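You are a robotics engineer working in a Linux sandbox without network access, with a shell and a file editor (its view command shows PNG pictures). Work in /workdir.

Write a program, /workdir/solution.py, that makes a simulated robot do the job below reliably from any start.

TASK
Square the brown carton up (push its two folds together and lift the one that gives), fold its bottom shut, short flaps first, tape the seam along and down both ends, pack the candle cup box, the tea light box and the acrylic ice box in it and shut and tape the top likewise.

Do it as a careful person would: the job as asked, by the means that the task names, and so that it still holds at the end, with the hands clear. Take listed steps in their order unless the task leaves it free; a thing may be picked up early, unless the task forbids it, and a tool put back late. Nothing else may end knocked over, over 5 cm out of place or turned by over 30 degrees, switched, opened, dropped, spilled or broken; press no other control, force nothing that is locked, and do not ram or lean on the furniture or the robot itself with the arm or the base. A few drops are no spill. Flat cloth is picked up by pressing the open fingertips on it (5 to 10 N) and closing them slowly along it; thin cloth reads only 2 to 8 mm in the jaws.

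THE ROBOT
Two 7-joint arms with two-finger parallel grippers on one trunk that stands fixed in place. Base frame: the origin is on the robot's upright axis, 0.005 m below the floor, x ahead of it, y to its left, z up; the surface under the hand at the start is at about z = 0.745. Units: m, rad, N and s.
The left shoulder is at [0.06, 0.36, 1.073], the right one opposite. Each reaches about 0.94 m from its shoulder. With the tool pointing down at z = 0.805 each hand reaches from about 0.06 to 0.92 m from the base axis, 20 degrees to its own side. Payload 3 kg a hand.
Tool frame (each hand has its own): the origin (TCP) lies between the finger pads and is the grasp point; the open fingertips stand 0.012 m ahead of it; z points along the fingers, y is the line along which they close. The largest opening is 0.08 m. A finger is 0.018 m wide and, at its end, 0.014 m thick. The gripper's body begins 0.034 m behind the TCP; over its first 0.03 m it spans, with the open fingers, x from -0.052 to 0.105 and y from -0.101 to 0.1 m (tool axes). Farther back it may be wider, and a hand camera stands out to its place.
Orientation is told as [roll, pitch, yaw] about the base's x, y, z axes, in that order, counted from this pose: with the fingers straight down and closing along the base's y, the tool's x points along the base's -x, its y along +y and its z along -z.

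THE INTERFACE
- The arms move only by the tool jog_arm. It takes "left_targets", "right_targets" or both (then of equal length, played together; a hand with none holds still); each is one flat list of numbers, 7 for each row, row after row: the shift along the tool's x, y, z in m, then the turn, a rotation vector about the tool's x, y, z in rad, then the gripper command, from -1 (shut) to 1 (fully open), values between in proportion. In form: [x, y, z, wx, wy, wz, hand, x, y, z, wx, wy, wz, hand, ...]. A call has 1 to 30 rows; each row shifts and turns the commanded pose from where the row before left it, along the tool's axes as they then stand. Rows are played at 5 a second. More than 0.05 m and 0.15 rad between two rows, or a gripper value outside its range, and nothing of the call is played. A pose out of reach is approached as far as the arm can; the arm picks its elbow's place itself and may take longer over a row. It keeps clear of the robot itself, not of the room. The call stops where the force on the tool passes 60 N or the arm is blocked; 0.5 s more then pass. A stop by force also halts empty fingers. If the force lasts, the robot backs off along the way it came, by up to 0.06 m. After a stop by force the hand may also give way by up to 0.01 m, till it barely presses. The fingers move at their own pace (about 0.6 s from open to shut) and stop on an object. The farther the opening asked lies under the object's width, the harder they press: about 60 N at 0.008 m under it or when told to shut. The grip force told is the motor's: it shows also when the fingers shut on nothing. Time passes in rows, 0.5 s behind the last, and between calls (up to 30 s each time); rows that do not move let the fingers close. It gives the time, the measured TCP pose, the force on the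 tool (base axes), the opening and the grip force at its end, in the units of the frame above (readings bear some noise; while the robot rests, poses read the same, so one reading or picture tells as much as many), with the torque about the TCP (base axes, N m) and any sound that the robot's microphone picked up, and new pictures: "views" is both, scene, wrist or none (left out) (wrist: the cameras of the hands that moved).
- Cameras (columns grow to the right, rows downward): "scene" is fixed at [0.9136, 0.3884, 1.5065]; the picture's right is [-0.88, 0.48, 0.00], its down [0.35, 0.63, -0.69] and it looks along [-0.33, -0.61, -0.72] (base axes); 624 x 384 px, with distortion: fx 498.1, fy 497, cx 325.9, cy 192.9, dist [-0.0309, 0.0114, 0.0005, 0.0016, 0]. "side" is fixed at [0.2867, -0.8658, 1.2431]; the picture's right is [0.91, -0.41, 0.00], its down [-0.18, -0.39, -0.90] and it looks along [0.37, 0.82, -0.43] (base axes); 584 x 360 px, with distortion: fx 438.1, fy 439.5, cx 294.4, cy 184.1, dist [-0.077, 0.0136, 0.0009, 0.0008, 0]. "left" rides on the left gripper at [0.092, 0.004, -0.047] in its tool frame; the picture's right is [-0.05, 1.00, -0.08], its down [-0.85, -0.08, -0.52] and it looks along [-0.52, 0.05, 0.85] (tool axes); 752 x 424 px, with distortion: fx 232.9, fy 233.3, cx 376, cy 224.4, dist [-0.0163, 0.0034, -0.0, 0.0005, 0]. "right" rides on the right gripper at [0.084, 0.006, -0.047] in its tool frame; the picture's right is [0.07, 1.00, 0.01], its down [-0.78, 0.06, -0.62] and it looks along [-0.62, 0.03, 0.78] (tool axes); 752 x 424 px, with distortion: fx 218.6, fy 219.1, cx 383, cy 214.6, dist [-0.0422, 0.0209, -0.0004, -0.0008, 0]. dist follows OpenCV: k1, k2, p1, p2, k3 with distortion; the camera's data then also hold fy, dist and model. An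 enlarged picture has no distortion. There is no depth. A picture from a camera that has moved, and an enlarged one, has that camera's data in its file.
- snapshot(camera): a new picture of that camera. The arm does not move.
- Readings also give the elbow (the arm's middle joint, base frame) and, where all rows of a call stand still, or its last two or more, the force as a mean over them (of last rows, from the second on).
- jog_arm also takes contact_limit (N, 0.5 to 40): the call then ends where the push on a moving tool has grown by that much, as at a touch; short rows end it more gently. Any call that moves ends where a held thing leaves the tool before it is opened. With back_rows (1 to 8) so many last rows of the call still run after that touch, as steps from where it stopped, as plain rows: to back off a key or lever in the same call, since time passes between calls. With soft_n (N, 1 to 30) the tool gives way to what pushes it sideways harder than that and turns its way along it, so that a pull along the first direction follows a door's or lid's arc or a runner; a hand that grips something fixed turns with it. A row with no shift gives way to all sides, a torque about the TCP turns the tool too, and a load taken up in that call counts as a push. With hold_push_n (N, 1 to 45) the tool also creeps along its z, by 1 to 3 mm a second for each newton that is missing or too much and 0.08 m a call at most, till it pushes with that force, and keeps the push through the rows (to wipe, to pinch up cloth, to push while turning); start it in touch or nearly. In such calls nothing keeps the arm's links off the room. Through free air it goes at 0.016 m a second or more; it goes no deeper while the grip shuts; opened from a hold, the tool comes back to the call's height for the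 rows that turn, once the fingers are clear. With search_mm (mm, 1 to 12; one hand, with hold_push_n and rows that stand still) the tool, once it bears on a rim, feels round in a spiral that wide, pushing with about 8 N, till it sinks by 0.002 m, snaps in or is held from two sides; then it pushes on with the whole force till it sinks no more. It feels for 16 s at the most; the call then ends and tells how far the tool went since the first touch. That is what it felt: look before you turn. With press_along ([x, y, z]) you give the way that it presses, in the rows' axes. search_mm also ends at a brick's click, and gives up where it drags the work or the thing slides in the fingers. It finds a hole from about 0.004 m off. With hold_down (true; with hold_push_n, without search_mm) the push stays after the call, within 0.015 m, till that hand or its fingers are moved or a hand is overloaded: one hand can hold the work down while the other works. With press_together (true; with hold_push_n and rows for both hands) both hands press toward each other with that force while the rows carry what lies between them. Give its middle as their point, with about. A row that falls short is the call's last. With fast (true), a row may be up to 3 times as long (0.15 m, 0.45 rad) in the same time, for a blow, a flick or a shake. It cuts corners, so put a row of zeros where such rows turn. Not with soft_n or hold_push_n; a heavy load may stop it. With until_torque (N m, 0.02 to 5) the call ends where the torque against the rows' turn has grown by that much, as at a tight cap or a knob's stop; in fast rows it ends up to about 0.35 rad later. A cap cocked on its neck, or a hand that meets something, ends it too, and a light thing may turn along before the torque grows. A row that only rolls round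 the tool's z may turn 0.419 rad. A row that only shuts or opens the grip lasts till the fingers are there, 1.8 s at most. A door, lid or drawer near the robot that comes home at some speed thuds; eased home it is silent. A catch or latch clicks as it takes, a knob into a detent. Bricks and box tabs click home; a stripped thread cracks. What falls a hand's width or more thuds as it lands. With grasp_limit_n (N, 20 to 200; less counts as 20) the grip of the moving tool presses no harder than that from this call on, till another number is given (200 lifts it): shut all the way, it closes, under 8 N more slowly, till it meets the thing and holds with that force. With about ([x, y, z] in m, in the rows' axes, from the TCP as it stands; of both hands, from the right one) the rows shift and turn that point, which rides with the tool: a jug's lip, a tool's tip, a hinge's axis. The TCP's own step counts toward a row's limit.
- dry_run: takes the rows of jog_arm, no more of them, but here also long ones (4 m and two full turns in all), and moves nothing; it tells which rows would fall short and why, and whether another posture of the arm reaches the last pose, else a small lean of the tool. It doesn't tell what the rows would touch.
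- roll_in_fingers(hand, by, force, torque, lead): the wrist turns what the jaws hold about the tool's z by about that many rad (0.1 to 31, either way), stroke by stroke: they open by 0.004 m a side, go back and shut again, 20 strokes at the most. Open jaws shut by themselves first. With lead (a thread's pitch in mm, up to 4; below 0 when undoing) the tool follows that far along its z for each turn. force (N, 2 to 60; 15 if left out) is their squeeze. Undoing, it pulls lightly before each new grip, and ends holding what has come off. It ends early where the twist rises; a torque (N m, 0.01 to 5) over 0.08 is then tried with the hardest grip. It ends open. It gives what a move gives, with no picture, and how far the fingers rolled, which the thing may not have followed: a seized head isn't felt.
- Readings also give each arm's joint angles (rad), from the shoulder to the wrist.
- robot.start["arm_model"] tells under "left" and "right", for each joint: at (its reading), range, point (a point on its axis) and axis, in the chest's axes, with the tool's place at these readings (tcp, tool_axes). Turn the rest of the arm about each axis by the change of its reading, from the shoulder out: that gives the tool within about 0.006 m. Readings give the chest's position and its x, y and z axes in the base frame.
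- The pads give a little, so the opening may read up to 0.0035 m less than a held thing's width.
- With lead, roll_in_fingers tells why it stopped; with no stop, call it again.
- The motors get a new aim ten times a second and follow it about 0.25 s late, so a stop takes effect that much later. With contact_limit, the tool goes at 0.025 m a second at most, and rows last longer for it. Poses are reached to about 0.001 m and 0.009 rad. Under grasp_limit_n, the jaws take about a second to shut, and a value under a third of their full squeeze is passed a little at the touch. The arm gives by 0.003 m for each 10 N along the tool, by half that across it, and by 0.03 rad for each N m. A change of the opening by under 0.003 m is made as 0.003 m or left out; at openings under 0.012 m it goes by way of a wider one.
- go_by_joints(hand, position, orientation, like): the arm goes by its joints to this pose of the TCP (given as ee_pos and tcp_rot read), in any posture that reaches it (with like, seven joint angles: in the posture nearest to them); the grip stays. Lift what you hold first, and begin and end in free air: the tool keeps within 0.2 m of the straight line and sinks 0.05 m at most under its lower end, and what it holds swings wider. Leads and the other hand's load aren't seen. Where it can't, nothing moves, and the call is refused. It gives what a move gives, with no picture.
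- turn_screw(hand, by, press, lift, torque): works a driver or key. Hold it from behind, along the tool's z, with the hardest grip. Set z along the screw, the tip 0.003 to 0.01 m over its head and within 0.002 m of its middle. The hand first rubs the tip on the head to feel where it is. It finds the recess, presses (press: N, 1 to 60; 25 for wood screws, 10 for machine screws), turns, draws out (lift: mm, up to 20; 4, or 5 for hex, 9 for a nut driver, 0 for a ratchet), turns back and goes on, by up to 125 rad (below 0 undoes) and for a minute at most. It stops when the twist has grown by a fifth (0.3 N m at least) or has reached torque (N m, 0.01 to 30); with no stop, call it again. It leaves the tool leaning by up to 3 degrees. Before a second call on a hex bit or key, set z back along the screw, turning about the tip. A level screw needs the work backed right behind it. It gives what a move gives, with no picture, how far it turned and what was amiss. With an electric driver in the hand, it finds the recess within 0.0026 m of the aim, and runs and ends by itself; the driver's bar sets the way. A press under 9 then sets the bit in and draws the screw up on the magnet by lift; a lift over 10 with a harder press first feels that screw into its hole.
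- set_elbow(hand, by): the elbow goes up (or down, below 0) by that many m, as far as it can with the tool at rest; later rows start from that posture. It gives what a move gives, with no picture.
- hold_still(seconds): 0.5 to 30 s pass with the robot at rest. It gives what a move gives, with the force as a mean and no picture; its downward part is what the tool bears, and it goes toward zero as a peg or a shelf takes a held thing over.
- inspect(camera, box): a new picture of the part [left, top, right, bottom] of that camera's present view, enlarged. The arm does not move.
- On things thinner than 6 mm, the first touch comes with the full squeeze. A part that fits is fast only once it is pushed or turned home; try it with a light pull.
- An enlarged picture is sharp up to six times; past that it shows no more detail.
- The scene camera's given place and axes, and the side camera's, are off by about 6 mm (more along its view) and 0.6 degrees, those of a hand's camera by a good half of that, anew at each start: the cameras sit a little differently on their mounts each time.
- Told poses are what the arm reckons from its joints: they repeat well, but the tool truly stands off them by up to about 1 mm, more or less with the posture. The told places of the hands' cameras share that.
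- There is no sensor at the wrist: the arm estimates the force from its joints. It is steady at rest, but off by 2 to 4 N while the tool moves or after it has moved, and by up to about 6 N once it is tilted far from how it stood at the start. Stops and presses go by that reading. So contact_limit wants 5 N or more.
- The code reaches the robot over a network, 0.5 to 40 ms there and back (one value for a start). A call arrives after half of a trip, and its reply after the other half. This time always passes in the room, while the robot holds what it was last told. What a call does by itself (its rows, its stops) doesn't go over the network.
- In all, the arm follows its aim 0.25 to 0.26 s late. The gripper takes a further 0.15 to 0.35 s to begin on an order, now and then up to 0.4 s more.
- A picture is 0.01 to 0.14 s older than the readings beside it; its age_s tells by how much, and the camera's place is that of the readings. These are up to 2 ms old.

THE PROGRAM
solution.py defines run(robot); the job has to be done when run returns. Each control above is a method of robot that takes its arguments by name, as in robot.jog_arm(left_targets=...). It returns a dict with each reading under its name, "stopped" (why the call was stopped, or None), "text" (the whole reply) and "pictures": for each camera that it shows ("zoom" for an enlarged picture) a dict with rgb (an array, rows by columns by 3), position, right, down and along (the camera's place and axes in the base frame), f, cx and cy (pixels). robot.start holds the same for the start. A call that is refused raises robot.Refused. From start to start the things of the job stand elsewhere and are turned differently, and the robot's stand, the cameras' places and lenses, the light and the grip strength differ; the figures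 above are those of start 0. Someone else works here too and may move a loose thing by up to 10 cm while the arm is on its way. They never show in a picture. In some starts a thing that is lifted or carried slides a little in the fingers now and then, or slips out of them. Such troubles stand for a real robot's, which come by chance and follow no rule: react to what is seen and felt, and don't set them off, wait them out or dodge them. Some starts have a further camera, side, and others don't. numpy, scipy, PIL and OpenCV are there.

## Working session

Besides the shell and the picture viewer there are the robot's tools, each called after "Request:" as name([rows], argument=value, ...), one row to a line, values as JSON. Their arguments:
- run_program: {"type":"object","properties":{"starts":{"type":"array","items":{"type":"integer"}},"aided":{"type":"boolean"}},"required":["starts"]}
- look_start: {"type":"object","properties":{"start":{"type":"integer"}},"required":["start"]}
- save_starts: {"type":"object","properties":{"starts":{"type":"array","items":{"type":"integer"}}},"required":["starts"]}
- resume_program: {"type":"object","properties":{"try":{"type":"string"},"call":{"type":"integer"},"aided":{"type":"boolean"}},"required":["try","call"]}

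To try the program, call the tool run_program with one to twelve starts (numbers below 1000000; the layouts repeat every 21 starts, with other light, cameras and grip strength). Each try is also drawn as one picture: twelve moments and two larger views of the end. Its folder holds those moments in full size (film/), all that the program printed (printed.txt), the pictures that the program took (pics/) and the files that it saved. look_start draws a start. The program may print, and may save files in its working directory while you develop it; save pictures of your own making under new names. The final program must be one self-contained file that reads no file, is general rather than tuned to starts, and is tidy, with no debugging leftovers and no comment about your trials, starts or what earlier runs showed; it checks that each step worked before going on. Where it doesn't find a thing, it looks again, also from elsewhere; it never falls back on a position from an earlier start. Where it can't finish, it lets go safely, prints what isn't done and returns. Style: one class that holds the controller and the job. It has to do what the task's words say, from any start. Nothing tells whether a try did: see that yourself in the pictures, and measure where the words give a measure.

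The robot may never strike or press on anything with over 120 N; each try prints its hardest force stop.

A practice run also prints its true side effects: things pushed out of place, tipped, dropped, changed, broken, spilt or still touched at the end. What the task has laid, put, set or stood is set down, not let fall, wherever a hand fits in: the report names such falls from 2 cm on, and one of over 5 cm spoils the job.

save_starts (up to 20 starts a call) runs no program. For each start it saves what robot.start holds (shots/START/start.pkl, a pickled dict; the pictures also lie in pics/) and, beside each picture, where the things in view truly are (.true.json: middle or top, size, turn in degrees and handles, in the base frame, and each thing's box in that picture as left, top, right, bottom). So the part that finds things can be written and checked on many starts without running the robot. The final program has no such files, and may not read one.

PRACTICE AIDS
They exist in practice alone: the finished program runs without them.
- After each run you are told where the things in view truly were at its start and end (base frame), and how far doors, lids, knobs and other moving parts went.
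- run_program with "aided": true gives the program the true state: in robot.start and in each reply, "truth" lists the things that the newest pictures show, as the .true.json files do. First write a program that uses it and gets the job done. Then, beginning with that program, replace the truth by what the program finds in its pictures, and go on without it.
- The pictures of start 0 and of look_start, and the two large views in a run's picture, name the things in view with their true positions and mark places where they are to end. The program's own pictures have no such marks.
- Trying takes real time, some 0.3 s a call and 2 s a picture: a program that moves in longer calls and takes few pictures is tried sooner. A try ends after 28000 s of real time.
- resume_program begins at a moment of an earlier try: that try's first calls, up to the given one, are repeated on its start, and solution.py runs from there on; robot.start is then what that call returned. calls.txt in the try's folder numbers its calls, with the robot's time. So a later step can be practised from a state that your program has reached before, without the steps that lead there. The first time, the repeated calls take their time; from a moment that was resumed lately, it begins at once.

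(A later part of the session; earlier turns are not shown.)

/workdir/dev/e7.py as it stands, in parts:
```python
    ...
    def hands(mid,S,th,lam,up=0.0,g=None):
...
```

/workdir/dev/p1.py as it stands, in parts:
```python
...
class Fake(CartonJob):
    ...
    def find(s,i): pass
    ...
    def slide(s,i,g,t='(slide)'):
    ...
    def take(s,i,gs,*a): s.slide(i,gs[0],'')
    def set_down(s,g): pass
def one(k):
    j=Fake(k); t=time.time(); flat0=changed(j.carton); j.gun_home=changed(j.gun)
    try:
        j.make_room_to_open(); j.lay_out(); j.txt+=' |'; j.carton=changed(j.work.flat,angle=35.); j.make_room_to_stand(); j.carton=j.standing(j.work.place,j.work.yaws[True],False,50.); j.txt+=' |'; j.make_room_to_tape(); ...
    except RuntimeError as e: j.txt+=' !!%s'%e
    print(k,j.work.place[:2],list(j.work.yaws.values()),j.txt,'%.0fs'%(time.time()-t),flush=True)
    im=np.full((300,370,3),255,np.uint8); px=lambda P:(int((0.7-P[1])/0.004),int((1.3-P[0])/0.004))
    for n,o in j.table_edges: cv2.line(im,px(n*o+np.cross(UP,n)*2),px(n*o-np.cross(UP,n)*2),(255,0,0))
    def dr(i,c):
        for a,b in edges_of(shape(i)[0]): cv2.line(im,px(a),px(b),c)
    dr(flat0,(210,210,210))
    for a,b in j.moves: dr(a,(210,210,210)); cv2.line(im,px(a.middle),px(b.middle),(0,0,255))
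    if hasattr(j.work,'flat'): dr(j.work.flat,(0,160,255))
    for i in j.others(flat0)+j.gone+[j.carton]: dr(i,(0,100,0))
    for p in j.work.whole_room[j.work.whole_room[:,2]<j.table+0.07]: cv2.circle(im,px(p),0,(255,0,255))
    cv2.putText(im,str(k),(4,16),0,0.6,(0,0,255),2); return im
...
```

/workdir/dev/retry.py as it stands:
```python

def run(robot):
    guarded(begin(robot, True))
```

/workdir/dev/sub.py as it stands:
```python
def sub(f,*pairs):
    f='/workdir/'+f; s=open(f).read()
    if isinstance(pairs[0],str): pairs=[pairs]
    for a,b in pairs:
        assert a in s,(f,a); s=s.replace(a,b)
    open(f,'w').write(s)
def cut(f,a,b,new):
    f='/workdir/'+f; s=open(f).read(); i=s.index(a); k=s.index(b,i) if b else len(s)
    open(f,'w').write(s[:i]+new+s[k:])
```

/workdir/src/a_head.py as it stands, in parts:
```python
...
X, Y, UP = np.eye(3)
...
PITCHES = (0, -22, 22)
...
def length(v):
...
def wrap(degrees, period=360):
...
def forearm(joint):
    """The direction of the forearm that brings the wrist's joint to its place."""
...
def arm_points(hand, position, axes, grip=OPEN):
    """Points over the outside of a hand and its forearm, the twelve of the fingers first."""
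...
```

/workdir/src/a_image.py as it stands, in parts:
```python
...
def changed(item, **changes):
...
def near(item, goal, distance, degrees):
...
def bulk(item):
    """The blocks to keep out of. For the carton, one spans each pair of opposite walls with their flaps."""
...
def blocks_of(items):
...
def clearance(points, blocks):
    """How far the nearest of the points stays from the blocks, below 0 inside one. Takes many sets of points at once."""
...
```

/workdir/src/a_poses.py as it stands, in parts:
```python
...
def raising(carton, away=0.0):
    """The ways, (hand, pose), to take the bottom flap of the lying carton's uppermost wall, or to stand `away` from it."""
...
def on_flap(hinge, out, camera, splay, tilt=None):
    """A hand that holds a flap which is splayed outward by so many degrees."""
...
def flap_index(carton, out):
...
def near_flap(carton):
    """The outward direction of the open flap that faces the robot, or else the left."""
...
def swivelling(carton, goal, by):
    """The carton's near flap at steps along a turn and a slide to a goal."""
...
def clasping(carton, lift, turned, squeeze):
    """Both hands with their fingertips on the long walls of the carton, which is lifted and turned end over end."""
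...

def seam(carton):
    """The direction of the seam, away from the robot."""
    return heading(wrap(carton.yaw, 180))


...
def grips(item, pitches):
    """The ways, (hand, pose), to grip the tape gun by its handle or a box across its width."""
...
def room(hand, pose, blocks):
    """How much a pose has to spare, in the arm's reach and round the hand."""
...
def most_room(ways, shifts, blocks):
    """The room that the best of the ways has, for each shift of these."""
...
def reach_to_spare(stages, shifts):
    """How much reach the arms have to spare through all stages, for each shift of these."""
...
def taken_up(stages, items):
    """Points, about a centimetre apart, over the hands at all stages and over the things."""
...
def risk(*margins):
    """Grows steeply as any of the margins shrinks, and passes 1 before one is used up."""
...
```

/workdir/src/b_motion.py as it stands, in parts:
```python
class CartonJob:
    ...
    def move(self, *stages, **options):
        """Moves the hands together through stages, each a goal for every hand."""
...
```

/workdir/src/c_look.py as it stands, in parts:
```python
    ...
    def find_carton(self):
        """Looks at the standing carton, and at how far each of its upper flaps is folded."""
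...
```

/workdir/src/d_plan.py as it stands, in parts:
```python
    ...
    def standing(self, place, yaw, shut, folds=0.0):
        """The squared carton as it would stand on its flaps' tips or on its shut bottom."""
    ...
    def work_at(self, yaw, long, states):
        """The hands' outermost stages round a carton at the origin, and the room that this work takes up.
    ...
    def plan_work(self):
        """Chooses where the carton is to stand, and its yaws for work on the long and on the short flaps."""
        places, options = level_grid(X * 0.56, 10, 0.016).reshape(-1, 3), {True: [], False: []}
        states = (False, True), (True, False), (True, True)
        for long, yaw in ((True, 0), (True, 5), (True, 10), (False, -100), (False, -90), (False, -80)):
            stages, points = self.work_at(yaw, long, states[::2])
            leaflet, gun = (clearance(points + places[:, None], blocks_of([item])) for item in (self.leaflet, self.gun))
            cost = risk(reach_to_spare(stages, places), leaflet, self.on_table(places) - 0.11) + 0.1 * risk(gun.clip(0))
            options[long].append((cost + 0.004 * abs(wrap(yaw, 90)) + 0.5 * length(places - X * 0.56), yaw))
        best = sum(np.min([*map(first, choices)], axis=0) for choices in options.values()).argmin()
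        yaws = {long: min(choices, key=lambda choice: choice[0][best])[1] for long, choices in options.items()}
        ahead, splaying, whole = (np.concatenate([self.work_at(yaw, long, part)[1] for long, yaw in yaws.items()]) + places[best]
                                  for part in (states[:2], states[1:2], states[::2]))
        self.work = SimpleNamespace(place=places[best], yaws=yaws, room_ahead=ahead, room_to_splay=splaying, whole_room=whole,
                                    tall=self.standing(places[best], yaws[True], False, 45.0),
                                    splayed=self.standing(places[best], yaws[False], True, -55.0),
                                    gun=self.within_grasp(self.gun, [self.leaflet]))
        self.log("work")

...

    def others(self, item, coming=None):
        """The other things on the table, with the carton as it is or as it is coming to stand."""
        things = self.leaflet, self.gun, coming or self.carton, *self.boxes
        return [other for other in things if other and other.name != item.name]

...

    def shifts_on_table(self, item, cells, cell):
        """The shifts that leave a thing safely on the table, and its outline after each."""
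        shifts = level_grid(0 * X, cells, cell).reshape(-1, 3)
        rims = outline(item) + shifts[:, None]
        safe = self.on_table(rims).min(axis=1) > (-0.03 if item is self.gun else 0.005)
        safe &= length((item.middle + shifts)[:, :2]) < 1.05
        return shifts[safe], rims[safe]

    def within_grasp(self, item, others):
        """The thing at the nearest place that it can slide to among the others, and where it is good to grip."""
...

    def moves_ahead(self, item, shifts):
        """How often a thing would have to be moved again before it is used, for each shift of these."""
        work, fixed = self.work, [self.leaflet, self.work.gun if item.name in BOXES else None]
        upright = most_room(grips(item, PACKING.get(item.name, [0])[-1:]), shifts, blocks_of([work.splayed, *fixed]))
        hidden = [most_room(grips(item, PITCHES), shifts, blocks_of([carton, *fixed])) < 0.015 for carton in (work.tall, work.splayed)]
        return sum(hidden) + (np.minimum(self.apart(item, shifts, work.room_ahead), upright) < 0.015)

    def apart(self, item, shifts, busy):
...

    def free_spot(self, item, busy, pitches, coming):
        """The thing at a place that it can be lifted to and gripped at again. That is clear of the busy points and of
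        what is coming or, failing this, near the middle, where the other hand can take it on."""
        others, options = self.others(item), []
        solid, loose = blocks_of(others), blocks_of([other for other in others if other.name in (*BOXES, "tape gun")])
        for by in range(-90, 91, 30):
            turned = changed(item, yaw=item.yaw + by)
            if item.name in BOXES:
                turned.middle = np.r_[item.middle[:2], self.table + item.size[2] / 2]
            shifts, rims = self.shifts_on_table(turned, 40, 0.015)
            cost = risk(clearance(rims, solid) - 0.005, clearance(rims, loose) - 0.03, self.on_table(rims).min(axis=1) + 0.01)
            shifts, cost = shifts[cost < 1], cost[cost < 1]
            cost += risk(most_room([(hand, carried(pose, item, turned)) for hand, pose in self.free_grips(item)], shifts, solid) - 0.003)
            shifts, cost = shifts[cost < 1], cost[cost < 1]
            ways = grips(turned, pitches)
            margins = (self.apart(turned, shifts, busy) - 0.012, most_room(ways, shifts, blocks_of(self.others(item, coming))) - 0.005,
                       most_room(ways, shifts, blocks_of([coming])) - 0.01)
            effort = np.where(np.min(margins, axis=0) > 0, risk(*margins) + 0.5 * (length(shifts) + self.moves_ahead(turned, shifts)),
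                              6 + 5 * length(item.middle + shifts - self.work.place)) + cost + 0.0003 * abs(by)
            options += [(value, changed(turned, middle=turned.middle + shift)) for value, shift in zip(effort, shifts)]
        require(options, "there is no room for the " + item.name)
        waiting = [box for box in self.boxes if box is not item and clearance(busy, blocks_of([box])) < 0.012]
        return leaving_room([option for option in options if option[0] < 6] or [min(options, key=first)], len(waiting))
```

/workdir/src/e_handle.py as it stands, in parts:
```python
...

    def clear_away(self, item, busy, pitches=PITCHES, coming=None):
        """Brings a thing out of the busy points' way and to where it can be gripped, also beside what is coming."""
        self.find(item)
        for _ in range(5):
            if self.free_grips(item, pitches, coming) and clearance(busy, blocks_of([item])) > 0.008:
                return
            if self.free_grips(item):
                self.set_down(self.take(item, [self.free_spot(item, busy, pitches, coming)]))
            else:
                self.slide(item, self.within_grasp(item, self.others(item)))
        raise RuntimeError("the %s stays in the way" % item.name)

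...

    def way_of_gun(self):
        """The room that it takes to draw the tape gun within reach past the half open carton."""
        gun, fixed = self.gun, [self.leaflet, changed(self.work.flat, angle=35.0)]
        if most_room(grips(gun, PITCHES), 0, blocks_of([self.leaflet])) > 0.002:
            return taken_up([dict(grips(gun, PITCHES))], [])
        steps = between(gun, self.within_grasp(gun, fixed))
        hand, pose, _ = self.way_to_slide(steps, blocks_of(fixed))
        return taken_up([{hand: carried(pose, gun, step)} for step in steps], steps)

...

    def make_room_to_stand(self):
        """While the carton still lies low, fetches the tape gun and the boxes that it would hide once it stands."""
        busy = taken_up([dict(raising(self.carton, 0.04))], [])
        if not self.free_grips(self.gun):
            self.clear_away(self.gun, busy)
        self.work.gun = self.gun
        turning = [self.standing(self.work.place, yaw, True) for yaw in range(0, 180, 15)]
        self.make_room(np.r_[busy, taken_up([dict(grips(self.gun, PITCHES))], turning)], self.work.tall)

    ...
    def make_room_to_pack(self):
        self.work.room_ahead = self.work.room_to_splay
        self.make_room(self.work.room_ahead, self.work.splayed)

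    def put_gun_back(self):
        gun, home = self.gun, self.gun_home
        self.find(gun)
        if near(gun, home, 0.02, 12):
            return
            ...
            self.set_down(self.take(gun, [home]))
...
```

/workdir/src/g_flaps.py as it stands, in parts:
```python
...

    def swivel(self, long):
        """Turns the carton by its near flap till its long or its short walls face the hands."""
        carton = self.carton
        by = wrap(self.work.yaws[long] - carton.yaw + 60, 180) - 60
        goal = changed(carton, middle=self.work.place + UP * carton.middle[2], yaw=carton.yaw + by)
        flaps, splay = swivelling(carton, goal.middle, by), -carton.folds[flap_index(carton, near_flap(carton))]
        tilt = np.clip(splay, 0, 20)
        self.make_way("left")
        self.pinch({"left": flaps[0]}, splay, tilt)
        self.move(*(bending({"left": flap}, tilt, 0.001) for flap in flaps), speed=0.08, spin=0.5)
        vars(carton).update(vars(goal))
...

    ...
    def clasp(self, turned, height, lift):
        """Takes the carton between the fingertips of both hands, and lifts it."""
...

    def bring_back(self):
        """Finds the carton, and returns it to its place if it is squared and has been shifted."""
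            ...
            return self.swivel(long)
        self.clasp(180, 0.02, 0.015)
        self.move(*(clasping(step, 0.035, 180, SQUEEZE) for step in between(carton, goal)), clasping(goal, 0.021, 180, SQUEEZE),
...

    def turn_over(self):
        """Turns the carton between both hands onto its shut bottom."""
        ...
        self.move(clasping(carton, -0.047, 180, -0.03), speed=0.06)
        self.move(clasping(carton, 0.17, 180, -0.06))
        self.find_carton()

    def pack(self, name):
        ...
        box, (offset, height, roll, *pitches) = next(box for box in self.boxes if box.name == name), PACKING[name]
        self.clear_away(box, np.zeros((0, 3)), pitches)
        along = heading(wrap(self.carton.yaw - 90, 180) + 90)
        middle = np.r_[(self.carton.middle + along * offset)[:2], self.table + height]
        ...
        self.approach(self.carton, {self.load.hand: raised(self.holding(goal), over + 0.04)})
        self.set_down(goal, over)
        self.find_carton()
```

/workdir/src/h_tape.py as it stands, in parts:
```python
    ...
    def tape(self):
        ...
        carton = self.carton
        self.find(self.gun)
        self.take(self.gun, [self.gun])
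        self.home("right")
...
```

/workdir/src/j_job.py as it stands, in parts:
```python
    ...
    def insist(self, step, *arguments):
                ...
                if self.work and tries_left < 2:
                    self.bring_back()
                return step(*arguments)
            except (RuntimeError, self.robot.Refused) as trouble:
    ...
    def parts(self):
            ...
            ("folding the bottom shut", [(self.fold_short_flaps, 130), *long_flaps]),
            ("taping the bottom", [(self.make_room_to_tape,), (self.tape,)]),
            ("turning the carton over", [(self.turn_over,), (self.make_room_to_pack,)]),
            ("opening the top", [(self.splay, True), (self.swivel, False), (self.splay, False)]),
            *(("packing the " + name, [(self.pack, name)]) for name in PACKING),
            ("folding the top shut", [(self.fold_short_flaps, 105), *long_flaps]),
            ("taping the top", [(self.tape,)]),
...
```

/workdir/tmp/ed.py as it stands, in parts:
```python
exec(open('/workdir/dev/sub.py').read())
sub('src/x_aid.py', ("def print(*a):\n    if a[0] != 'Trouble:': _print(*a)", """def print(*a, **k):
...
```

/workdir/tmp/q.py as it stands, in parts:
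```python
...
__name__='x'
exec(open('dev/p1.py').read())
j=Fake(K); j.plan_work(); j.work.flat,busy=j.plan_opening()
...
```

```bash
cd /workdir && cat > tmp/e.py <<'E'
exec(open('/workdir/dev/sub.py').read())
cut('src/d_plan.py','    def others(','    def shifts_on_table','''    def others(self, *items):
        names = [item.name for item in items]
        return [other for other in (self.leaflet, self.gun, self.carton, *self.boxes) if other and other.name not in names]

    def free_grips(self, item, pitches=PITCHES):
        return [way for way in grips(item, pitches) if room(*way, blocks_of(self.others(item))) > 0.002]

''')
cut('src/d_plan.py','            ways = grips(turned, pitches)','            effort = np.where(np.min(margins','''            margins = self.apart(turned, shifts, busy) - 0.012, most_room(grips(turned, pitches), shifts, solid) - 0.005
''')
sub('src/d_plan.py',('''    def free_spot(self, item, busy, pitches, coming):
        """The thing at a place that it can be lifted to and gripped at again. That is clear of the busy points and of
        what is coming or, failing this, near the middle, where the other hand can take it on."""''','''    def free_spot(self, item, busy, pitches):
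        """The thing at a place that it can be lifted to and gripped at again. That is clear of the busy points or,
        failing this, near the middle, where the other hand can take it on."""'''),
('''    def moves_ahead(''','''    def uncovering(self, item):
        """The least shift of the squared carton that leaves room to grip a thing, or None."""
        carton, solid = self.carton, blocks_of(self.others(self.carton))
        shifts = self.shifts_on_table(changed(carton, folds=np.zeros(4)), 14, 0.015)[0]
        freed = np.max([np.minimum(room(hand, pose, blocks_of(self.others(item, carton))),
                                   clearance(arm_points(hand, *pose) - shifts[:, None], bulk(carton)) - 0.008)
                        for hand, pose in grips(item, PITCHES)], axis=0)
        points = taken_up([shifting(carton)], [carton])
        passing = np.min([clearance(points + shifts[:, None] * share, solid) for share in np.linspace(0.2, 1, 5)], axis=0)
        cost = risk(freed - 0.002, passing, reach_to_spare([shifting(carton)], shifts)) + 0.5 * length(shifts)
        return shifts[cost.argmin()] if cost.min() < 1 else None

    def moves_ahead('''))
sub('src/a_poses.py','''def seam(carton):''','''def shifting(carton):
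    """The hands that take a standing carton along: one at an open flap if there is one, or else both at its walls."""
    if min(carton.folds) < 20:
        return {"left": on_flap(*swivelling(carton, carton.middle, 0)[0], 20)}
    return clasping(carton, 0.02, 180, -0.03)


def seam(carton):''')
cut('src/e_handle.py','    def clear_away(','    def way_of_gun','''    def clear_away(self, item, busy, pitches=PITCHES):
        """Brings a thing out of the busy points' way and to where it can be gripped."""
        self.find(item)
        for _ in range(6):
            if self.free_grips(item, pitches) and clearance(busy, blocks_of([item])) > 0.008:
                return
            if self.free_grips(item):
                self.set_down(self.take(item, [self.free_spot(item, busy, pitches)]))
            elif self.squared and (shift := self.uncovering(item)) is not None:
                self.bring_carton(self.carton.middle + shift)
                self.find(item)
            else:
                self.slide(item, self.within_grasp(item, self.others(item)))
        raise RuntimeError("the %s stays in the way" % item.name)

    def make_room(self, busy):
        """Clears the boxes from the busy points, first those that are free to grip."""
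        boxes = [box for box in self.boxes if clearance(busy, blocks_of([box])) < 0.012]
        while boxes:
            boxes.sort(key=lambda box: not self.free_grips(box))
            self.clear_away(boxes.pop(0), busy)

''')
cut('src/e_handle.py','    def make_room_to_stand','    def put_gun_back','''    def fetch_gun(self):
        """Draws the tape gun within reach while the carton still lies low under the forearm."""
        if not self.free_grips(self.gun):
            self.clear_away(self.gun, taken_up([dict(raising(self.carton, 0.04))], []))
        self.work.gun = self.gun

    def make_room_to_tape(self):
        self.make_room(np.r_[self.work.room_ahead, taken_up([dict(grips(self.gun, PITCHES))], [])])
        self.clear_away(self.gun, self.work.whole_room)
        self.bring_carton(self.work.place)

''')
cut('src/g_flaps.py','    def bring_back(','        self.clasp(180','''    def bring_carton(self, place):
        """Brings the squared carton to a place, turned as the work wants it."""
        carton, long = self.carton, abs(wrap(self.carton.yaw, 180)) < 45
        goal = changed(carton, middle=np.r_[place[:2], carton.middle[2]], yaw=carton.yaw + wrap(self.work.yaws[long] - carton.yaw, 180))
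        if near(carton, goal, 0.012, 4):
            return
        if min(carton.folds) < 20:
            return self.draw_by_flap(goal)
''')
cut('src/g_flaps.py','    def swivel(','        tilt = np.clip','''    def swivel(self, long):
        """Turns the carton till its long or its short walls face the hands."""
        by = wrap(self.work.yaws[long] - self.carton.yaw + 60, 180) - 60
        self.draw_by_flap(changed(self.carton, middle=self.work.place + UP * self.carton.middle[2], yaw=self.carton.yaw + by))

    def draw_by_flap(self, goal):
        """Slides and turns the carton to a goal by its near flap."""
        carton = self.carton
        flaps, splay = swivelling(carton, goal.middle, goal.yaw - carton.yaw), -carton.folds[flap_index(carton, near_flap(carton))]
''')
sub('src/g_flaps.py',('''        self.clear_away(box, np.zeros((0, 3)), pitches)
''','''        self.work.room_ahead = self.work.room_to_splay
        self.clear_away(box, np.zeros((0, 3)), pitches)
'''.split('\n',1)[1]),
('''        self.set_down(goal, over)
''','''        self.set_down(goal, over)
        self.boxes = [other for other in self.boxes if other is not box]
'''),
('''        self.move(clasping(carton, 0.17, 180, -0.06))
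''','''        self.move(clasping(carton, 0.17, 180, -0.06))
        self.work.room_ahead = np.zeros((0, 3))
'''),
('self.clear_away(box, np.zeros((0, 3)), pitches)','self.clear_away(box, self.work.room_ahead, pitches)'),
('''if other is not box]
        self.find_carton()
''','''if other is not box]
'''))
sub('src/d_plan.py',('''        ahead, splaying, whole = (np.concatenate([self.work_at(yaw, long, part)[1] for long, yaw in yaws.items()]) + places[best]
                                  for part in (states[:2], states[1:2], states[::2]))''','''        ahead, whole = (np.concatenate([self.work_at(yaw, long, part)[1] for long, yaw in yaws.items()]) + places[best]
                        for part in (states[:2], states[::2]))'''),(' room_to_splay=splaying,',''))
sub('src/j_job.py',('''[(self.turn_over,), (self.make_room_to_pack,)]),
            ("opening the top", [(self.splay, True)''','''[(self.turn_over,), (self.splay, True)'''),
('[(self.pack, name)]','[(self.pack, name), (self.find_carton,)]'),
('[(self.fold_short_flaps, 105), *long','[(self.restore_carton,), (self.fold_short_flaps, 105), *long'),
('''                    self.bring_back()
''','''                    self.find(self.carton) if self.carton.lying else self.find_carton()
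                    if self.squared and step != self.pack:
                        self.restore_carton()
'''),
('[(self.make_room_to_tape,), (self.tape,)]','[(self.make_room_to_tape,), (self.restore_carton,), (self.tape,)]'))
sub('src/e_handle.py','''        self.bring_carton(self.work.place)
''','')
sub('src/g_flaps.py','''    def turn_over(''','''    def restore_carton(self):
        self.bring_carton(self.work.place)

    def turn_over(''')
sub('dev/p1.py',("j.carton=j.standing(j.work.place,j.work.yaws[True],True,0.); j.txt+=' |'; j.make_room_to_pack();","j.work.room_ahead=np.zeros((0,3));"),("j.make_room_to_stand()","j.fetch_gun(); j.squared=True"),("j.make_room_to_tape();","j.make_room_to_tape(); j.restore_carton();"),
("    def set_down","    squared=False\n    def bring_carton(s,p):\n        if length((p-s.carton.middle)[:2])>0.012: s.slide(s.carton,changed(s.carton,middle=np.r_[p[:2],s.carton.middle[2]]),'')\n    def set_down"))
E
python3 tmp/e.py; dev/mk.sh dev/retry.py; python3 --version; OMP_NUM_THREADS=1 timeout 570 python3 dev/p1.py $(seq 0 41) | sort -n | cut -c1-170 | sed 's/(slide)/~/g; s/\[.*\]//'
```

```text
Python 3.13.15
0   can tea acr car~ | | | | 19s
1   can tea acr car~ | | | acr | 21s
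2   can tea acr car~ | tap~ | acr | car acr | tap~ 19s
3   acr can~ can tea car~ | | | | 16s
4   can tea acr car~ | tap~ | tea | | tap~ 20s
5   can acr car~ | tap~ | tea | | tap~ 20s
6   can tea car~ | tap~ | acr | | tap~ 19s
7   can tea car~ | tap~ | tea | can car | tap~ 13s
8   can tea car~ | tap~ | acr | | tap~ 16s
9   can tea car~ | tap~ | tea acr | car car | tap~ 18s
10   can tea acr car~ | tap~ | acr | | tap~ 21s
11   can tea acr car~ | | | | 17s
12   tea acr car~ | tap~ | | car | tap~ 18s
13   can tea acr car~ | | tap | | tap 34s
14   can tea acr car~ | | | | 17s
15   can tea car~ | tap~ | can | tea car | tap~ 18s
16   can tea acr car~ | | | | 17s
17   can tea acr car~ | | | | 18s
18   can tea acr car~ | | | | 20s
19   can tea car~ | | | car | 14s
20   can tea acr car~ | tap~ | | | tap~ 22s
21   can | | | car | 9s
22   can tea acr car~ | | | acr | 21s
23   tea acr can~ can car~ | tap~ | | can acr | tap~ 22s
24   can tea car~ | | car acr car | | 18s
25   can tea acr car~ | tap~ | tea | | tap~ 20s
26   tea car~ | tap~ | acr | car car | tap~ 17s
27   can tea car~ | tap~ | acr | car car | tap~ 21s
28   tea acr car~ | tap~ | acr | !!the candle cup box cannot be got at 16s
29   can acr car~ | tap~ | | can tea | tap~ 18s
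30   tea acr car~ | tap~ | tea car can car | | tap~ 22s
31   can tea acr car~ | tap~ | | | tap~ 15s
32   can tea acr car~ | | | | 17s
33   can acr car~ | tap~ | can | car | tap~ 21s
34   can tea acr car~ | | tap | | tap 33s
35   can acr car~ | | | car | 15s
36   can tea car~ | tap~ | can | car car tea acr~ | tap~ 19s
37   can tea acr~ acr car~ | | | | 19s
38   can tea acr car~ | | | | 19s
39   can tea acr car~ | | | | 21s
40   can tea car~ | | | car | 12s
41   can tea car~ | tap~ | | | tap~ 14s
```

```bash
cd /workdir && cat > tmp/e.py <<'E'
exec(open('/workdir/dev/sub.py').read())
sub('src/e_handle.py','''        self.clear_away(self.gun, self.work.whole_room)
''','')
sub('src/h_tape.py','''        self.find(self.gun)
''','''        self.clear_away(self.gun, self.work.whole_room)
        self.restore_carton()
''')
sub('src/j_job.py','(self.make_room_to_tape,), (self.restore_carton,),','(self.make_room_to_tape,),')
sub('dev/p1.py','j.restore_carton();','j.clear_away(j.gun,j.work.whole_room); j.restore_carton();')
E
python3 tmp/e.py; dev/mk.sh dev/retry.py; OMP_NUM_THREADS=1 python3 dev/smoke.py 7 | tail -5;  OMP_NUM_THREADS=1 timeout 570 python3 dev/p1.py 28 36 | sort -n | cut -c1-370 | sed 's/(slide)/~/g'
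```

```text
  File "solution.py", line 1701, in parts
AttributeError: 'Aided' object has no attribute 'make_room_to_stand'. Did you mean: 'make_room_to_tape'?

CRASH AttributeError("'Aided' object has no attribute 'make_room_to_stand'")
0 calls
28 [ 0.62 -0.13] [0, -90]  tea(0.84 0.09 166) acr(0.70 0.05 130) car~(0.64 -0.25 -67) | tap~(0.78 -0.59 62) | acr(0.81 -0.31 220) | !!the candle cup box cannot be got at 16s
36 [ 0.59 -0.06] [0, -90]  can(0.73 0.18 43) tea(0.88 -0.16 36) car~(0.57 -0.14 -50) | tap~(0.78 -0.51 6) | can(0.39 -0.09 -47) | car(0.65 -0.08 -90) car(0.58 -0.08 -90) tea(0.64 -0.37 126) acr~(0.81 -0.24 26) | tap~(0.94 -0.51 6) 20s
```

Request:
run_program(starts=[6,7,15,9,19,4], aided=true)

```text
start 6: the program ran to its end; ended at 0 s after 0 calls; force stops 0; side effects: none; picture: runs/077_start6/film.png
truly, at the start (base frame, m): brown carton middle [0.605, -0.138, 0.734], turned -36.0 degrees; candle cup box middle [0.533, 0.09, 0.753], turned 37.0 degrees; brown carton inside top [0.579, -0.174, 0.803], turned -36.0 degrees; tea light box middle [0.478, -0.012, 0.751], turned 136.0 degrees; acrylic ice box middle [0.624, 0.16, 0.752], turned 144.0 degrees; brown carton front bottom flap middle [0.555, -0.206, 0.734], turned to 0.0 degrees (shut 90.0, open 0.0); brown carton left bottom flap middle [0.535, -0.187, 0.741], turned to 0.0 degrees (shut 90.0, open 0.0); brown carton back bottom flap middle [0.664, -0.286, 0.743], turned to 0.0 degrees (shut 90.0, open 0.0); brown carton right bottom flap middle [0.689, -0.299, 0.737], turned to -0.0 degrees (shut 90.0, open 0.0); brown carton left wall middle [0.583, -0.121, 0.741], turned to 2.0 degrees (shut 90.0, open 0.0); brown carton left top flap middle [0.631, -0.056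, 0.741], turned to 0.0 degrees (shut 90.0, open 0.0); brown carton back wall middle [0.714, -0.217, 0.743], turned to 178.0 degrees (shut 90.0, open 0.0); brown carton front top flap middle [0.655, -0.069, 0.734], turned to 0.0 degrees (shut 90.0, open 0.0); brown carton right wall middle [0.737, -0.233, 0.737], turned to 2.0 degrees (shut 90.0, open 0.0); leaflet middle [0.9, 0.114, 0.865], turned -67.0 degrees; brown carton back top flap middle [0.765, -0.148, 0.743], turned to 0.0 degrees (shut 90.0, open 0.0)
truly, at the end (base frame, m): brown carton middle [0.605, -0.138, 0.734], turned -36.0 degrees; candle cup box middle [0.533, 0.09, 0.753], turned 37.0 degrees; brown carton inside top [0.579, -0.174, 0.803], turned -36.0 degrees; tea light box middle [0.478, -0.012, 0.751], turned 136.0 degrees; acrylic ice box middle [0.624, 0.16, 0.752], turned 144.0 degrees; brown carton front bottom flap middle [0.555, -0.206, 0.734], turned to 0.0 degrees (shut 90.0, open 0.0); brown carton left bottom flap middle [0.535, -0.187, 0.741], turned to 0.0 degrees (shut 90.0, open 0.0); brown carton back bottom flap middle [0.664, -0.286, 0.743], turned to 0.0 degrees (shut 90.0, open 0.0); brown carton right bottom flap middle [0.689, -0.299, 0.737], turned to -0.0 degrees (shut 90.0, open 0.0); brown carton left wall middle [0.583, -0.121, 0.741], turned to 2.0 degrees (shut 90.0, open 0.0); brown carton left top flap middle [0.631, -0.056, 0.741], turned to 0.0 degrees (shut 90.0, open 0.0); brown carton back wall middle [0.714, -0.217, 0.743], turned to 178.0 degrees (shut 90.0, open 0.0); brown carton front top flap middle [0.655, -0.069, 0.734], turned to 0.0 degrees (shut 90.0, open 0.0); brown carton right wall middle [0.737, -0.233, 0.737], turned to 2.0 degrees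 (shut 90.0, open 0.0); leaflet middle [0.9, 0.114, 0.865], turned -67.0 degrees; brown carton back top flap middle [0.765, -0.148, 0.743], turned to 0.0 degrees (shut 90.0, open 0.0)
truly, parts that move: brown carton front bottom flap turns from 90 (shut) to 0 (open) degrees: 0 at the start, 0 to 0 on the way, 0 at the end; brown carton left bottom flap turns from 90 (shut) to 0 (open) degrees: 0 at the start, 0 to 0 on the way, 0 at the end; brown carton back bottom flap turns from 90 (shut) to 0 (open) degrees: 0 at the start, 0 to 0 on the way, 0 at the end; brown carton right bottom flap turns from 90 (shut) to 0 (open) degrees: -0 at the start, -0 to -0 on the way, -0 at the end; brown carton left wall turns from 90 (shut) to 0 (open) degrees: 2 at the start, 2 to 2 on the way, 2 at the end; brown carton left top flap turns from 90 (shut) to 0 (open) degrees: 0 at the start, 0 to 0 on the way, 0 at the end; brown carton back wall turns from 90 (shut) to 0 (open) degrees: 178 at the start, 178 to 178 on the way, 178 at the end; brown carton front top flap turns from 90 (shut) to 0 (open) degrees: 0 at the start, 0 to 0 on the way, 0 at the end
CRASH AttributeError("'Aided' object has no attribute 'make_room_to_stand'")

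start 7: the program ran to its end; ended at 0 s after 0 calls; force stops 0; side effects: none; picture: runs/077_start7/film.png
truly, at the start (base frame, m): brown carton middle [0.714, -0.282, 0.748], turned -66.0 degrees; candle cup box middle [0.505, -0.096, 0.767], turned 165.0 degrees; brown carton inside top [0.673, -0.299, 0.817], turned -66.0 degrees; tea light box middle [0.653, -0.095, 0.765], turned -59.0 degrees; acrylic ice box middle [0.788, -0.052, 0.766], turned 101.0 degrees; brown carton front bottom flap middle [0.636, -0.316, 0.748], turned to 0.0 degrees (shut 90.0, open 0.0); brown carton left bottom flap middle [0.628, -0.289, 0.754], turned to 0.0 degrees (shut 90.0, open 0.0); brown carton back bottom flap middle [0.689, -0.439, 0.757], turned to 0.0 degrees (shut 90.0, open 0.0); brown carton right bottom flap middle [0.704, -0.463, 0.751], turned to -0.0 degrees (shut 90.0, open 0.0); brown carton left wall middle [0.703, -0.256, 0.754], turned to 2.0 degrees (shut 90.0, open 0.0); brown carton back wall middle [0.767, -0.405, 0.757], turned to 178.0 degrees (shut 90.0, open 0.0); brown carton right wall middle [0.778, -0.431, 0.751], turned to 2.0 degrees (shut 90.0, open 0.0); brown carton left top flap middle [0.777, -0.224, 0.754], turned to 0.0 degrees (shut 90.0, open 0.0); brown carton front top flap middle [0.792, -0.248, 0.748], turned to 0.0 degrees (shut 90.0, open 0.0); brown carton back top flap middle [0.845, -0.371, 0.757], turned to 0.0 degrees (shut 90.0, open 0.0); brown carton right top flap middle [0.853, -0.398, 0.751], turned to -0.0 degrees (shut 90.0, open 0.0)
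truly, at the end (base frame, m): brown carton middle [0.714, -0.282, 0.748], turned -66.0 degrees; candle cup box middle [0.505, -0.096, 0.767], turned 165.0 degrees; brown carton inside top [0.673, -0.299, 0.817], turned -66.0 degrees; tea light box middle [0.653, -0.095, 0.765], turned -59.0 degrees; acrylic ice box middle [0.788, -0.052, 0.766], turned 101.0 degrees; brown carton front bottom flap middle [0.636, -0.316, 0.748], turned to 0.0 degrees (shut 90.0, open 0.0); brown carton left bottom flap middle [0.628, -0.289, 0.754], turned to 0.0 degrees (shut 90.0, open 0.0); brown carton back bottom flap middle [0.689, -0.439, 0.757], turned to 0.0 degrees (shut 90.0, open 0.0); brown carton right bottom flap middle [0.704, -0.463, 0.751], turned to -0.0 degrees (shut 90.0, open 0.0); brown carton left wall middle [0.703, -0.256, 0.754], turned to 2.0 degrees (shut 90.0, open 0.0); brown carton back wall middle [0.767, -0.405, 0.757], turned to 178.0 degrees (shut 90.0, open 0.0); brown carton right wall middle [0.778, -0.431, 0.751], turned to 2.0 degrees (shut 90.0, open 0.0); brown carton left top flap middle [0.777, -0.224, 0.754], turned to 0.0 degrees (shut 90.0, open 0.0); brown carton front top flap middle [0.792, -0.248, 0.748], turned to 0.0 degrees (shut 90.0, open 0.0); brown carton back top flap middle [0.845, -0.371, 0.757], turned to 0.0 degrees (shut 90.0, open 0.0); brown carton right top flap middle [0.853, -0.398, 0.751], turned to -0.0 degrees (shut 90.0, open 0.0)
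truly, parts that move: brown carton front bottom flap turns from 90 (shut) to 0 (open) degrees: 0 at the start, 0 to 0 on the way, 0 at the end; brown carton left bottom flap turns from 90 (shut) to 0 (open) degrees: 0 at the start, 0 to 0 on the way, 0 at the end; brown carton back bottom flap turns from 90 (shut) to 0 (open) degrees: 0 at the start, 0 to 0 on the way, 0 at the end; brown carton right bottom flap turns from 90 (shut) to 0 (open) degrees: -0 at the start, -0 to -0 on the way, -0 at the end; brown carton left wall turns from 90 (shut) to 0 (open) degrees: 2 at the start, 2 to 2 on the way, 2 at the end; brown carton back wall turns from 90 (shut) to 0 (open) degrees: 178 at the start, 178 to 178 on the way, 178 at the end; brown carton right wall turns from 90 (shut) to 0 (open) degrees: 2 at the start, 2 to 2 on the way, 2 at the end; brown carton left top flap turns from 90 (shut) to 0 (open) degrees: 0 at the start, 0 to 0 on the way, 0 at the end
CRASH AttributeError("'Aided' object has no attribute 'make_room_to_stand'")

start 15: the program ran to its end; ended at 0 s after 0 calls; force stops 0; side effects: none; picture: runs/077_start15/film.png
truly, at the start (base frame, m): brown carton middle [0.671, -0.304, 0.746], turned -30.0 degrees; candle cup box middle [0.533, -0.148, 0.765], turned 15.0 degrees; brown carton inside top [0.649, -0.342, 0.815], turned -30.0 degrees; tea light box middle [0.604, 0.04, 0.763], turned -58.0 degrees; acrylic ice box middle [0.772, -0.041, 0.764], turned 49.0 degrees; brown carton left bottom flap middle [0.607, -0.36, 0.752], turned to 0.0 degrees (shut 90.0, open 0.0); brown carton front bottom flap middle [0.629, -0.377, 0.746], turned to 0.0 degrees (shut 90.0, open 0.0); brown carton left wall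 middle [0.647, -0.29, 0.752], turned to 2.0 degrees (shut 90.0, open 0.0); brown carton back bottom flap middle [0.746, -0.445, 0.755], turned to 0.0 degrees (shut 90.0, open 0.0)
truly, at the end (base frame, m): brown carton middle [0.671, -0.304, 0.746], turned -30.0 degrees; candle cup box middle [0.533, -0.148, 0.765], turned 15.0 degrees; brown carton inside top [0.649, -0.342, 0.815], turned -30.0 degrees; tea light box middle [0.604, 0.04, 0.763], turned -58.0 degrees; acrylic ice box middle [0.772, -0.041, 0.764], turned 49.0 degrees; brown carton left bottom flap middle [0.607, -0.36, 0.752], turned to 0.0 degrees (shut 90.0, open 0.0); brown carton front bottom flap middle [0.629, -0.377, 0.746], turned to 0.0 degrees (shut 90.0, open 0.0); brown carton left wall middle [0.647, -0.29, 0.752], turned to 2.0 degrees (shut 90.0, open 0.0); brown carton back bottom flap middle [0.746, -0.445, 0.755], turned to 0.0 degrees (shut 90.0, open 0.0)
truly, parts that move: brown carton left bottom flap turns from 90 (shut) to 0 (open) degrees: 0 at the start, 0 to 0 on the way, 0 at the end; brown carton front bottom flap turns from 90 (shut) to 0 (open) degrees: 0 at the start, 0 to 0 on the way, 0 at the end; brown carton left wall turns from 90 (shut) to 0 (open) degrees: 2 at the start, 2 to 2 on the way, 2 at the end; brown carton back bottom flap turns from 90 (shut) to 0 (open) degrees: 0 at the start, 0 to 0 on the way, 0 at the end
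CRASH AttributeError("'Aided' object has no attribute 'make_room_to_stand'")

start 9: the program ran to its end; ended at 0 s after 0 calls; force stops 0; side effects: none; picture: runs/077_start9/film.png
truly, at the start (base frame, m): brown carton middle [0.708, -0.217, 0.737], turned -78.0 degrees; candle cup box middle [0.46, -0.111, 0.756], turned 132.0 degrees; brown carton inside top [0.665, -0.226, 0.806], turned -78.0 degrees; tea light box middle [0.517, -0.03, 0.754], turned -67.0 degrees; acrylic ice box middle [0.641, 0.012, 0.755], turned -65.0 degrees; brown carton front bottom flap middle [0.625, -0.234, 0.737], turned to 0.0 degrees (shut 90.0, open 0.0); brown carton back bottom flap middle [0.652, -0.366, 0.745], turned to 0.0 degrees (shut 90.0, open 0.0); brown carton left bottom flap middle [0.623, -0.206, 0.743], turned to 0.0 degrees (shut 90.0, open 0.0); brown carton right bottom flap middle [0.661, -0.392, 0.739], turned to -0.0 degrees (shut 90.0, open 0.0); leaflet middle [0.935, 0.012, 0.868], turned -41.0 degrees; brown carton left wall middle [0.703, -0.19, 0.743], turned to 2.0 degrees (shut 90.0, open 0.0); brown carton back wall middle [0.735, -0.349, 0.745], turned to 178.0 degrees (shut 90.0, open 0.0); brown carton right wall middle [0.741, -0.376, 0.739], turned to 2.0 degrees (shut 90.0, open 0.0); brown carton left top flap middle [0.782, -0.173, 0.743], turned to 0.0 degrees (shut 90.0, open 0.0)
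truly, at the end (base frame, m): brown carton middle [0.708, -0.217, 0.737], turned -78.0 degrees; candle cup box middle [0.46, -0.111, 0.756], turned 132.0 degrees; brown carton inside top [0.665, -0.226, 0.806], turned -78.0 degrees; tea light box middle [0.517, -0.03, 0.754], turned -67.0 degrees; acrylic ice box middle [0.641, 0.012, 0.755], turned -65.0 degrees; brown carton front bottom flap middle [0.625, -0.234, 0.737], turned to 0.0 degrees (shut 90.0, open 0.0); brown carton back bottom flap middle [0.652, -0.366, 0.745], turned to 0.0 degrees (shut 90.0, open 0.0); brown carton left bottom flap middle [0.623, -0.206, 0.743], turned to 0.0 degrees (shut 90.0, open 0.0); brown carton right bottom flap middle [0.661, -0.392, 0.739], turned to -0.0 degrees (shut 90.0, open 0.0); leaflet middle [0.935, 0.012, 0.868], turned -41.0 degrees; brown carton left wall middle [0.703, -0.19, 0.743], turned to 2.0 degrees (shut 90.0, open 0.0); brown carton back wall middle [0.735, -0.349, 0.745], turned to 178.0 degrees (shut 90.0, open 0.0); brown carton right wall middle [0.741, -0.376, 0.739], turned to 2.0 degrees (shut 90.0, open 0.0); brown carton left top flap middle [0.782, -0.173, 0.743], turned to 0.0 degrees (shut 90.0, open 0.0)
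truly, parts that move: brown carton front bottom flap turns from 90 (shut) to 0 (open) degrees: 0 at the start, 0 to 0 on the way, 0 at the end; brown carton back bottom flap turns from 90 (shut) to 0 (open) degrees: 0 at the start, 0 to 0 on the way, 0 at the end; brown carton left bottom flap turns from 90 (shut) to 0 (open) degrees: 0 at the start, 0 to 0 on the way, 0 at the end; brown carton right bottom flap turns from 90 (shut) to 0 (open) degrees: -0 at the start, -0 to -0 on the way, -0 at the end; brown carton left wall turns from 90 (shut) to 0 (open) degrees: 2 at the start, 2 to 2 on the way, 2 at the end; brown carton back wall turns from 90 (shut) to 0 (open) degrees: 178 at the start, 178 to 178 on the way, 178 at the end; brown carton right wall turns from 90 (shut) to 0 (open) degrees: 2 at the start, 2 to 2 on the way, 2 at the end; brown carton left top flap turns from 90 (shut) to 0 (open) degrees: 0 at the start, 0 to 0 on the way, 0 at the end
CRASH AttributeError("'Aided' object has no attribute 'make_room_to_stand'")

start 19: the program ran to its end; ended at 0 s after 0 calls; force stops 0; side effects: none; picture: runs/077_start19/film.png
truly, at the start (base frame, m): brown carton middle [0.398, -0.128, 0.735], turned -89.0 degrees; candle cup box middle [0.542, 0.036, 0.754], turned 70.0 degrees; brown carton inside top [0.353, -0.129, 0.804], turned -89.0 degrees; tea light box middle [0.46, 0.14, 0.752], turned -47.0 degrees; acrylic ice box middle [0.694, 0.088, 0.753], turned -102.0 degrees; brown carton back top flap middle [0.486, -0.261, 0.743], turned to 0.0 degrees (shut 90.0, open 0.0); brown carton back wall middle [0.4, -0.263, 0.743], turned to 178.0 degrees (shut 90.0, open 0.0); brown carton back bottom flap middle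 [0.315, -0.265, 0.743], turned to 0.0 degrees (shut 90.0, open 0.0); brown carton front top flap middle [0.483, -0.127, 0.735], turned to 0.0 degrees (shut 90.0, open 0.0); brown carton left top flap middle [0.478, -0.099, 0.741], turned to 0.0 degrees (shut 90.0, open 0.0); brown carton left wall middle [0.397, -0.101, 0.741], turned to 2.0 degrees (shut 90.0, open 0.0); red tape gun middle [0.479, -0.524, 0.762], turned -55.0 degrees; leaflet middle [0.794, -0.275, 0.866], turned -107.0 degrees; brown carton front bottom flap middle [0.313, -0.13, 0.735], turned to 0.0 degrees (shut 90.0, open 0.0); brown carton left bottom flap middle [0.316, -0.102, 0.741], turned to 0.0 degrees (shut 90.0, open 0.0)
truly, at the end (base frame, m): brown carton middle [0.398, -0.128, 0.735], turned -89.0 degrees; candle cup box middle [0.542, 0.036, 0.754], turned 70.0 degrees; brown carton inside top [0.353, -0.129, 0.804], turned -89.0 degrees; tea light box middle [0.46, 0.14, 0.752], turned -47.0 degrees; acrylic ice box middle [0.694, 0.088, 0.753], turned -102.0 degrees; brown carton back top flap middle [0.486, -0.261, 0.743], turned to 0.0 degrees (shut 90.0, open 0.0); brown carton back wall middle [0.4, -0.263, 0.743], turned to 178.0 degrees (shut 90.0, open 0.0); brown carton back bottom flap middle [0.315, -0.265, 0.743], turned to 0.0 degrees (shut 90.0, open 0.0); brown carton front top flap middle [0.483, -0.127, 0.735], turned to 0.0 degrees (shut 90.0, open 0.0); brown carton left top flap middle [0.478, -0.099, 0.741], turned to 0.0 degrees (shut 90.0, open 0.0); brown carton left wall middle [0.397, -0.101, 0.741], turned to 2.0 degrees (shut 90.0, open 0.0); red tape gun middle [0.479, -0.524, 0.762], turned -55.0 degrees; leaflet middle [0.794, -0.275, 0.866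], turned -107.0 degrees; brown carton front bottom flap middle [0.313, -0.13, 0.735], turned to 0.0 degrees (shut 90.0, open 0.0); brown carton left bottom flap middle [0.316, -0.102, 0.741], turned to 0.0 degrees (shut 90.0, open 0.0)
truly, parts that move: brown carton back top flap turns from 90 (shut) to 0 (open) degrees: 0 at the start, 0 to 0 on the way, 0 at the end; brown carton back wall turns from 90 (shut) to 0 (open) degrees: 178 at the start, 178 to 178 on the way, 178 at the end; brown carton back bottom flap turns from 90 (shut) to 0 (open) degrees: 0 at the start, 0 to 0 on the way, 0 at the end; brown carton front top flap turns from 90 (shut) to 0 (open) degrees: 0 at the start, 0 to 0 on the way, 0 at the end; brown carton left top flap turns from 90 (shut) to 0 (open) degrees: 0 at the start, 0 to 0 on the way, 0 at the end; brown carton left wall turns from 90 (shut) to 0 (open) degrees: 2 at the start, 2 to 2 on the way, 2 at the end; brown carton front bottom flap turns from 90 (shut) to 0 (open) degrees: 0 at the start, 0 to 0 on the way, 0 at the end; brown carton left bottom flap turns from 90 (shut) to 0 (open) degrees: 0 at the start, 0 to 0 on the way, 0 at the end
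CRASH AttributeError("'Aided' object has no attribute 'make_room_to_stand'")

start 4: the program ran to its end; ended at 0 s after 0 calls; force stops 0; side effects: none; picture: runs/077_start4/film.png
truly, at the start (base frame, m): brown carton middle [0.67, -0.178, 0.747], turned -64.0 degrees; candle cup box middle [0.432, 0.028, 0.766], turned 99.0 degrees; brown carton inside top [0.63, -0.197, 0.816], turned -64.0 degrees; tea light box middle [0.557, 0.047, 0.764], turned -57.0 degrees; acrylic ice box middle [0.694, 0.132, 0.765], turned -83.0 degrees; brown carton back bottom flap middle [0.653, -0.336, 0.755], turned to 0.0 degrees (shut 90.0, open 0.0); brown carton front bottom flap middle [0.594, -0.215, 0.747], turned to 0.0 degrees (shut 90.0, open 0.0); brown carton right bottom flap middle [0.669, -0.359, 0.749], turned to -0.0 degrees (shut 90.0, open 0.0); brown carton left bottom flap middle [0.585, -0.189, 0.753], turned to 0.0 degrees (shut 90.0, open 0.0); brown carton back wall middle [0.73, -0.299, 0.755], turned to 178.0 degrees (shut 90.0, open 0.0); brown carton right wall middle [0.742, -0.324, 0.749], turned to 2.0 degrees (shut 90.0, open 0.0); brown carton left wall middle [0.658, -0.153, 0.753], turned to 2.0 degrees (shut 90.0, open 0.0); brown carton back top flap middle [0.806, -0.261, 0.755], turned to 0.0 degrees (shut 90.0, open 0.0); brown carton right top flap middle [0.815, -0.288, 0.749], turned to -0.0 degrees (shut 90.0, open 0.0); brown carton left top flap middle [0.731, -0.117, 0.753], turned to 0.0 degrees (shut 90.0, open 0.0); brown carton front top flap middle [0.747, -0.14, 0.747], turned to 0.0 degrees (shut 90.0, open 0.0)
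truly, at the end (base frame, m): brown carton middle [0.67, -0.178, 0.747], turned -64.0 degrees; candle cup box middle [0.432, 0.028, 0.766], turned 99.0 degrees; brown carton inside top [0.63, -0.197, 0.816], turned -64.0 degrees; tea light box middle [0.557, 0.047, 0.764], turned -57.0 degrees; acrylic ice box middle [0.694, 0.132, 0.765], turned -83.0 degrees; brown carton back bottom flap middle [0.653, -0.336, 0.755], turned to 0.0 degrees (shut 90.0, open 0.0); brown carton front bottom flap middle [0.594, -0.215, 0.747], turned to 0.0 degrees (shut 90.0, open 0.0); brown carton right bottom flap middle [0.669, -0.359, 0.749], turned to -0.0 degrees (shut 90.0, open 0.0); brown carton left bottom flap middle [0.585, -0.189, 0.753], turned to 0.0 degrees (shut 90.0, open 0.0); brown carton back wall middle [0.73, -0.299, 0.755], turned to 178.0 degrees (shut 90.0, open 0.0); brown carton right wall middle [0.742, -0.324, 0.749], turned to 2.0 degrees (shut 90.0, open 0.0); brown carton left wall middle [0.658, -0.153, 0.753], turned to 2.0 degrees (shut 90.0, open 0.0); brown carton back top flap middle [0.806, -0.261, 0.755], turned to 0.0 degrees (shut 90.0, open 0.0); brown carton right top flap middle [0.815, -0.288, 0.749], turned to -0.0 degrees (shut 90.0, open 0.0); brown carton left top flap middle [0.731, -0.117, 0.753], turned to 0.0 degrees (shut 90.0, open 0.0); brown carton front top flap middle [0.747, -0.14, 0.747], turned to 0.0 degrees (shut 90.0, open 0.0)
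truly, parts that move: brown carton back bottom flap turns from 90 (shut) to 0 (open) degrees: 0 at the start, 0 to 0 on the way, 0 at the end; brown carton front bottom flap turns from 90 (shut) to 0 (open) degrees: 0 at the start, 0 to 0 on the way, 0 at the end; brown carton right bottom flap turns from 90 (shut) to 0 (open) degrees: -0 at the start, -0 to -0 on the way, -0 at the end; brown carton left bottom flap turns from 90 (shut) to 0 (open) degrees: 0 at the start, 0 to 0 on the way, 0 at the end; brown carton back wall turns from 90 (shut) to 0 (open) degrees: 178 at the start, 178 to 178 on the way, 178 at the end; brown carton right wall turns from 90 (shut) to 0 (open) degrees: 2 at the start, 2 to 2 on the way, 2 at the end; brown carton left wall turns from 90 (shut) to 0 (open) degrees: 2 at the start, 2 to 2 on the way, 2 at the end; brown carton back top flap turns from 90 (shut) to 0 (open) degrees: 0 at the start, 0 to 0 on the way, 0 at the end
CRASH AttributeError("'Aided' object has no attribute 'make_room_to_stand'")
```

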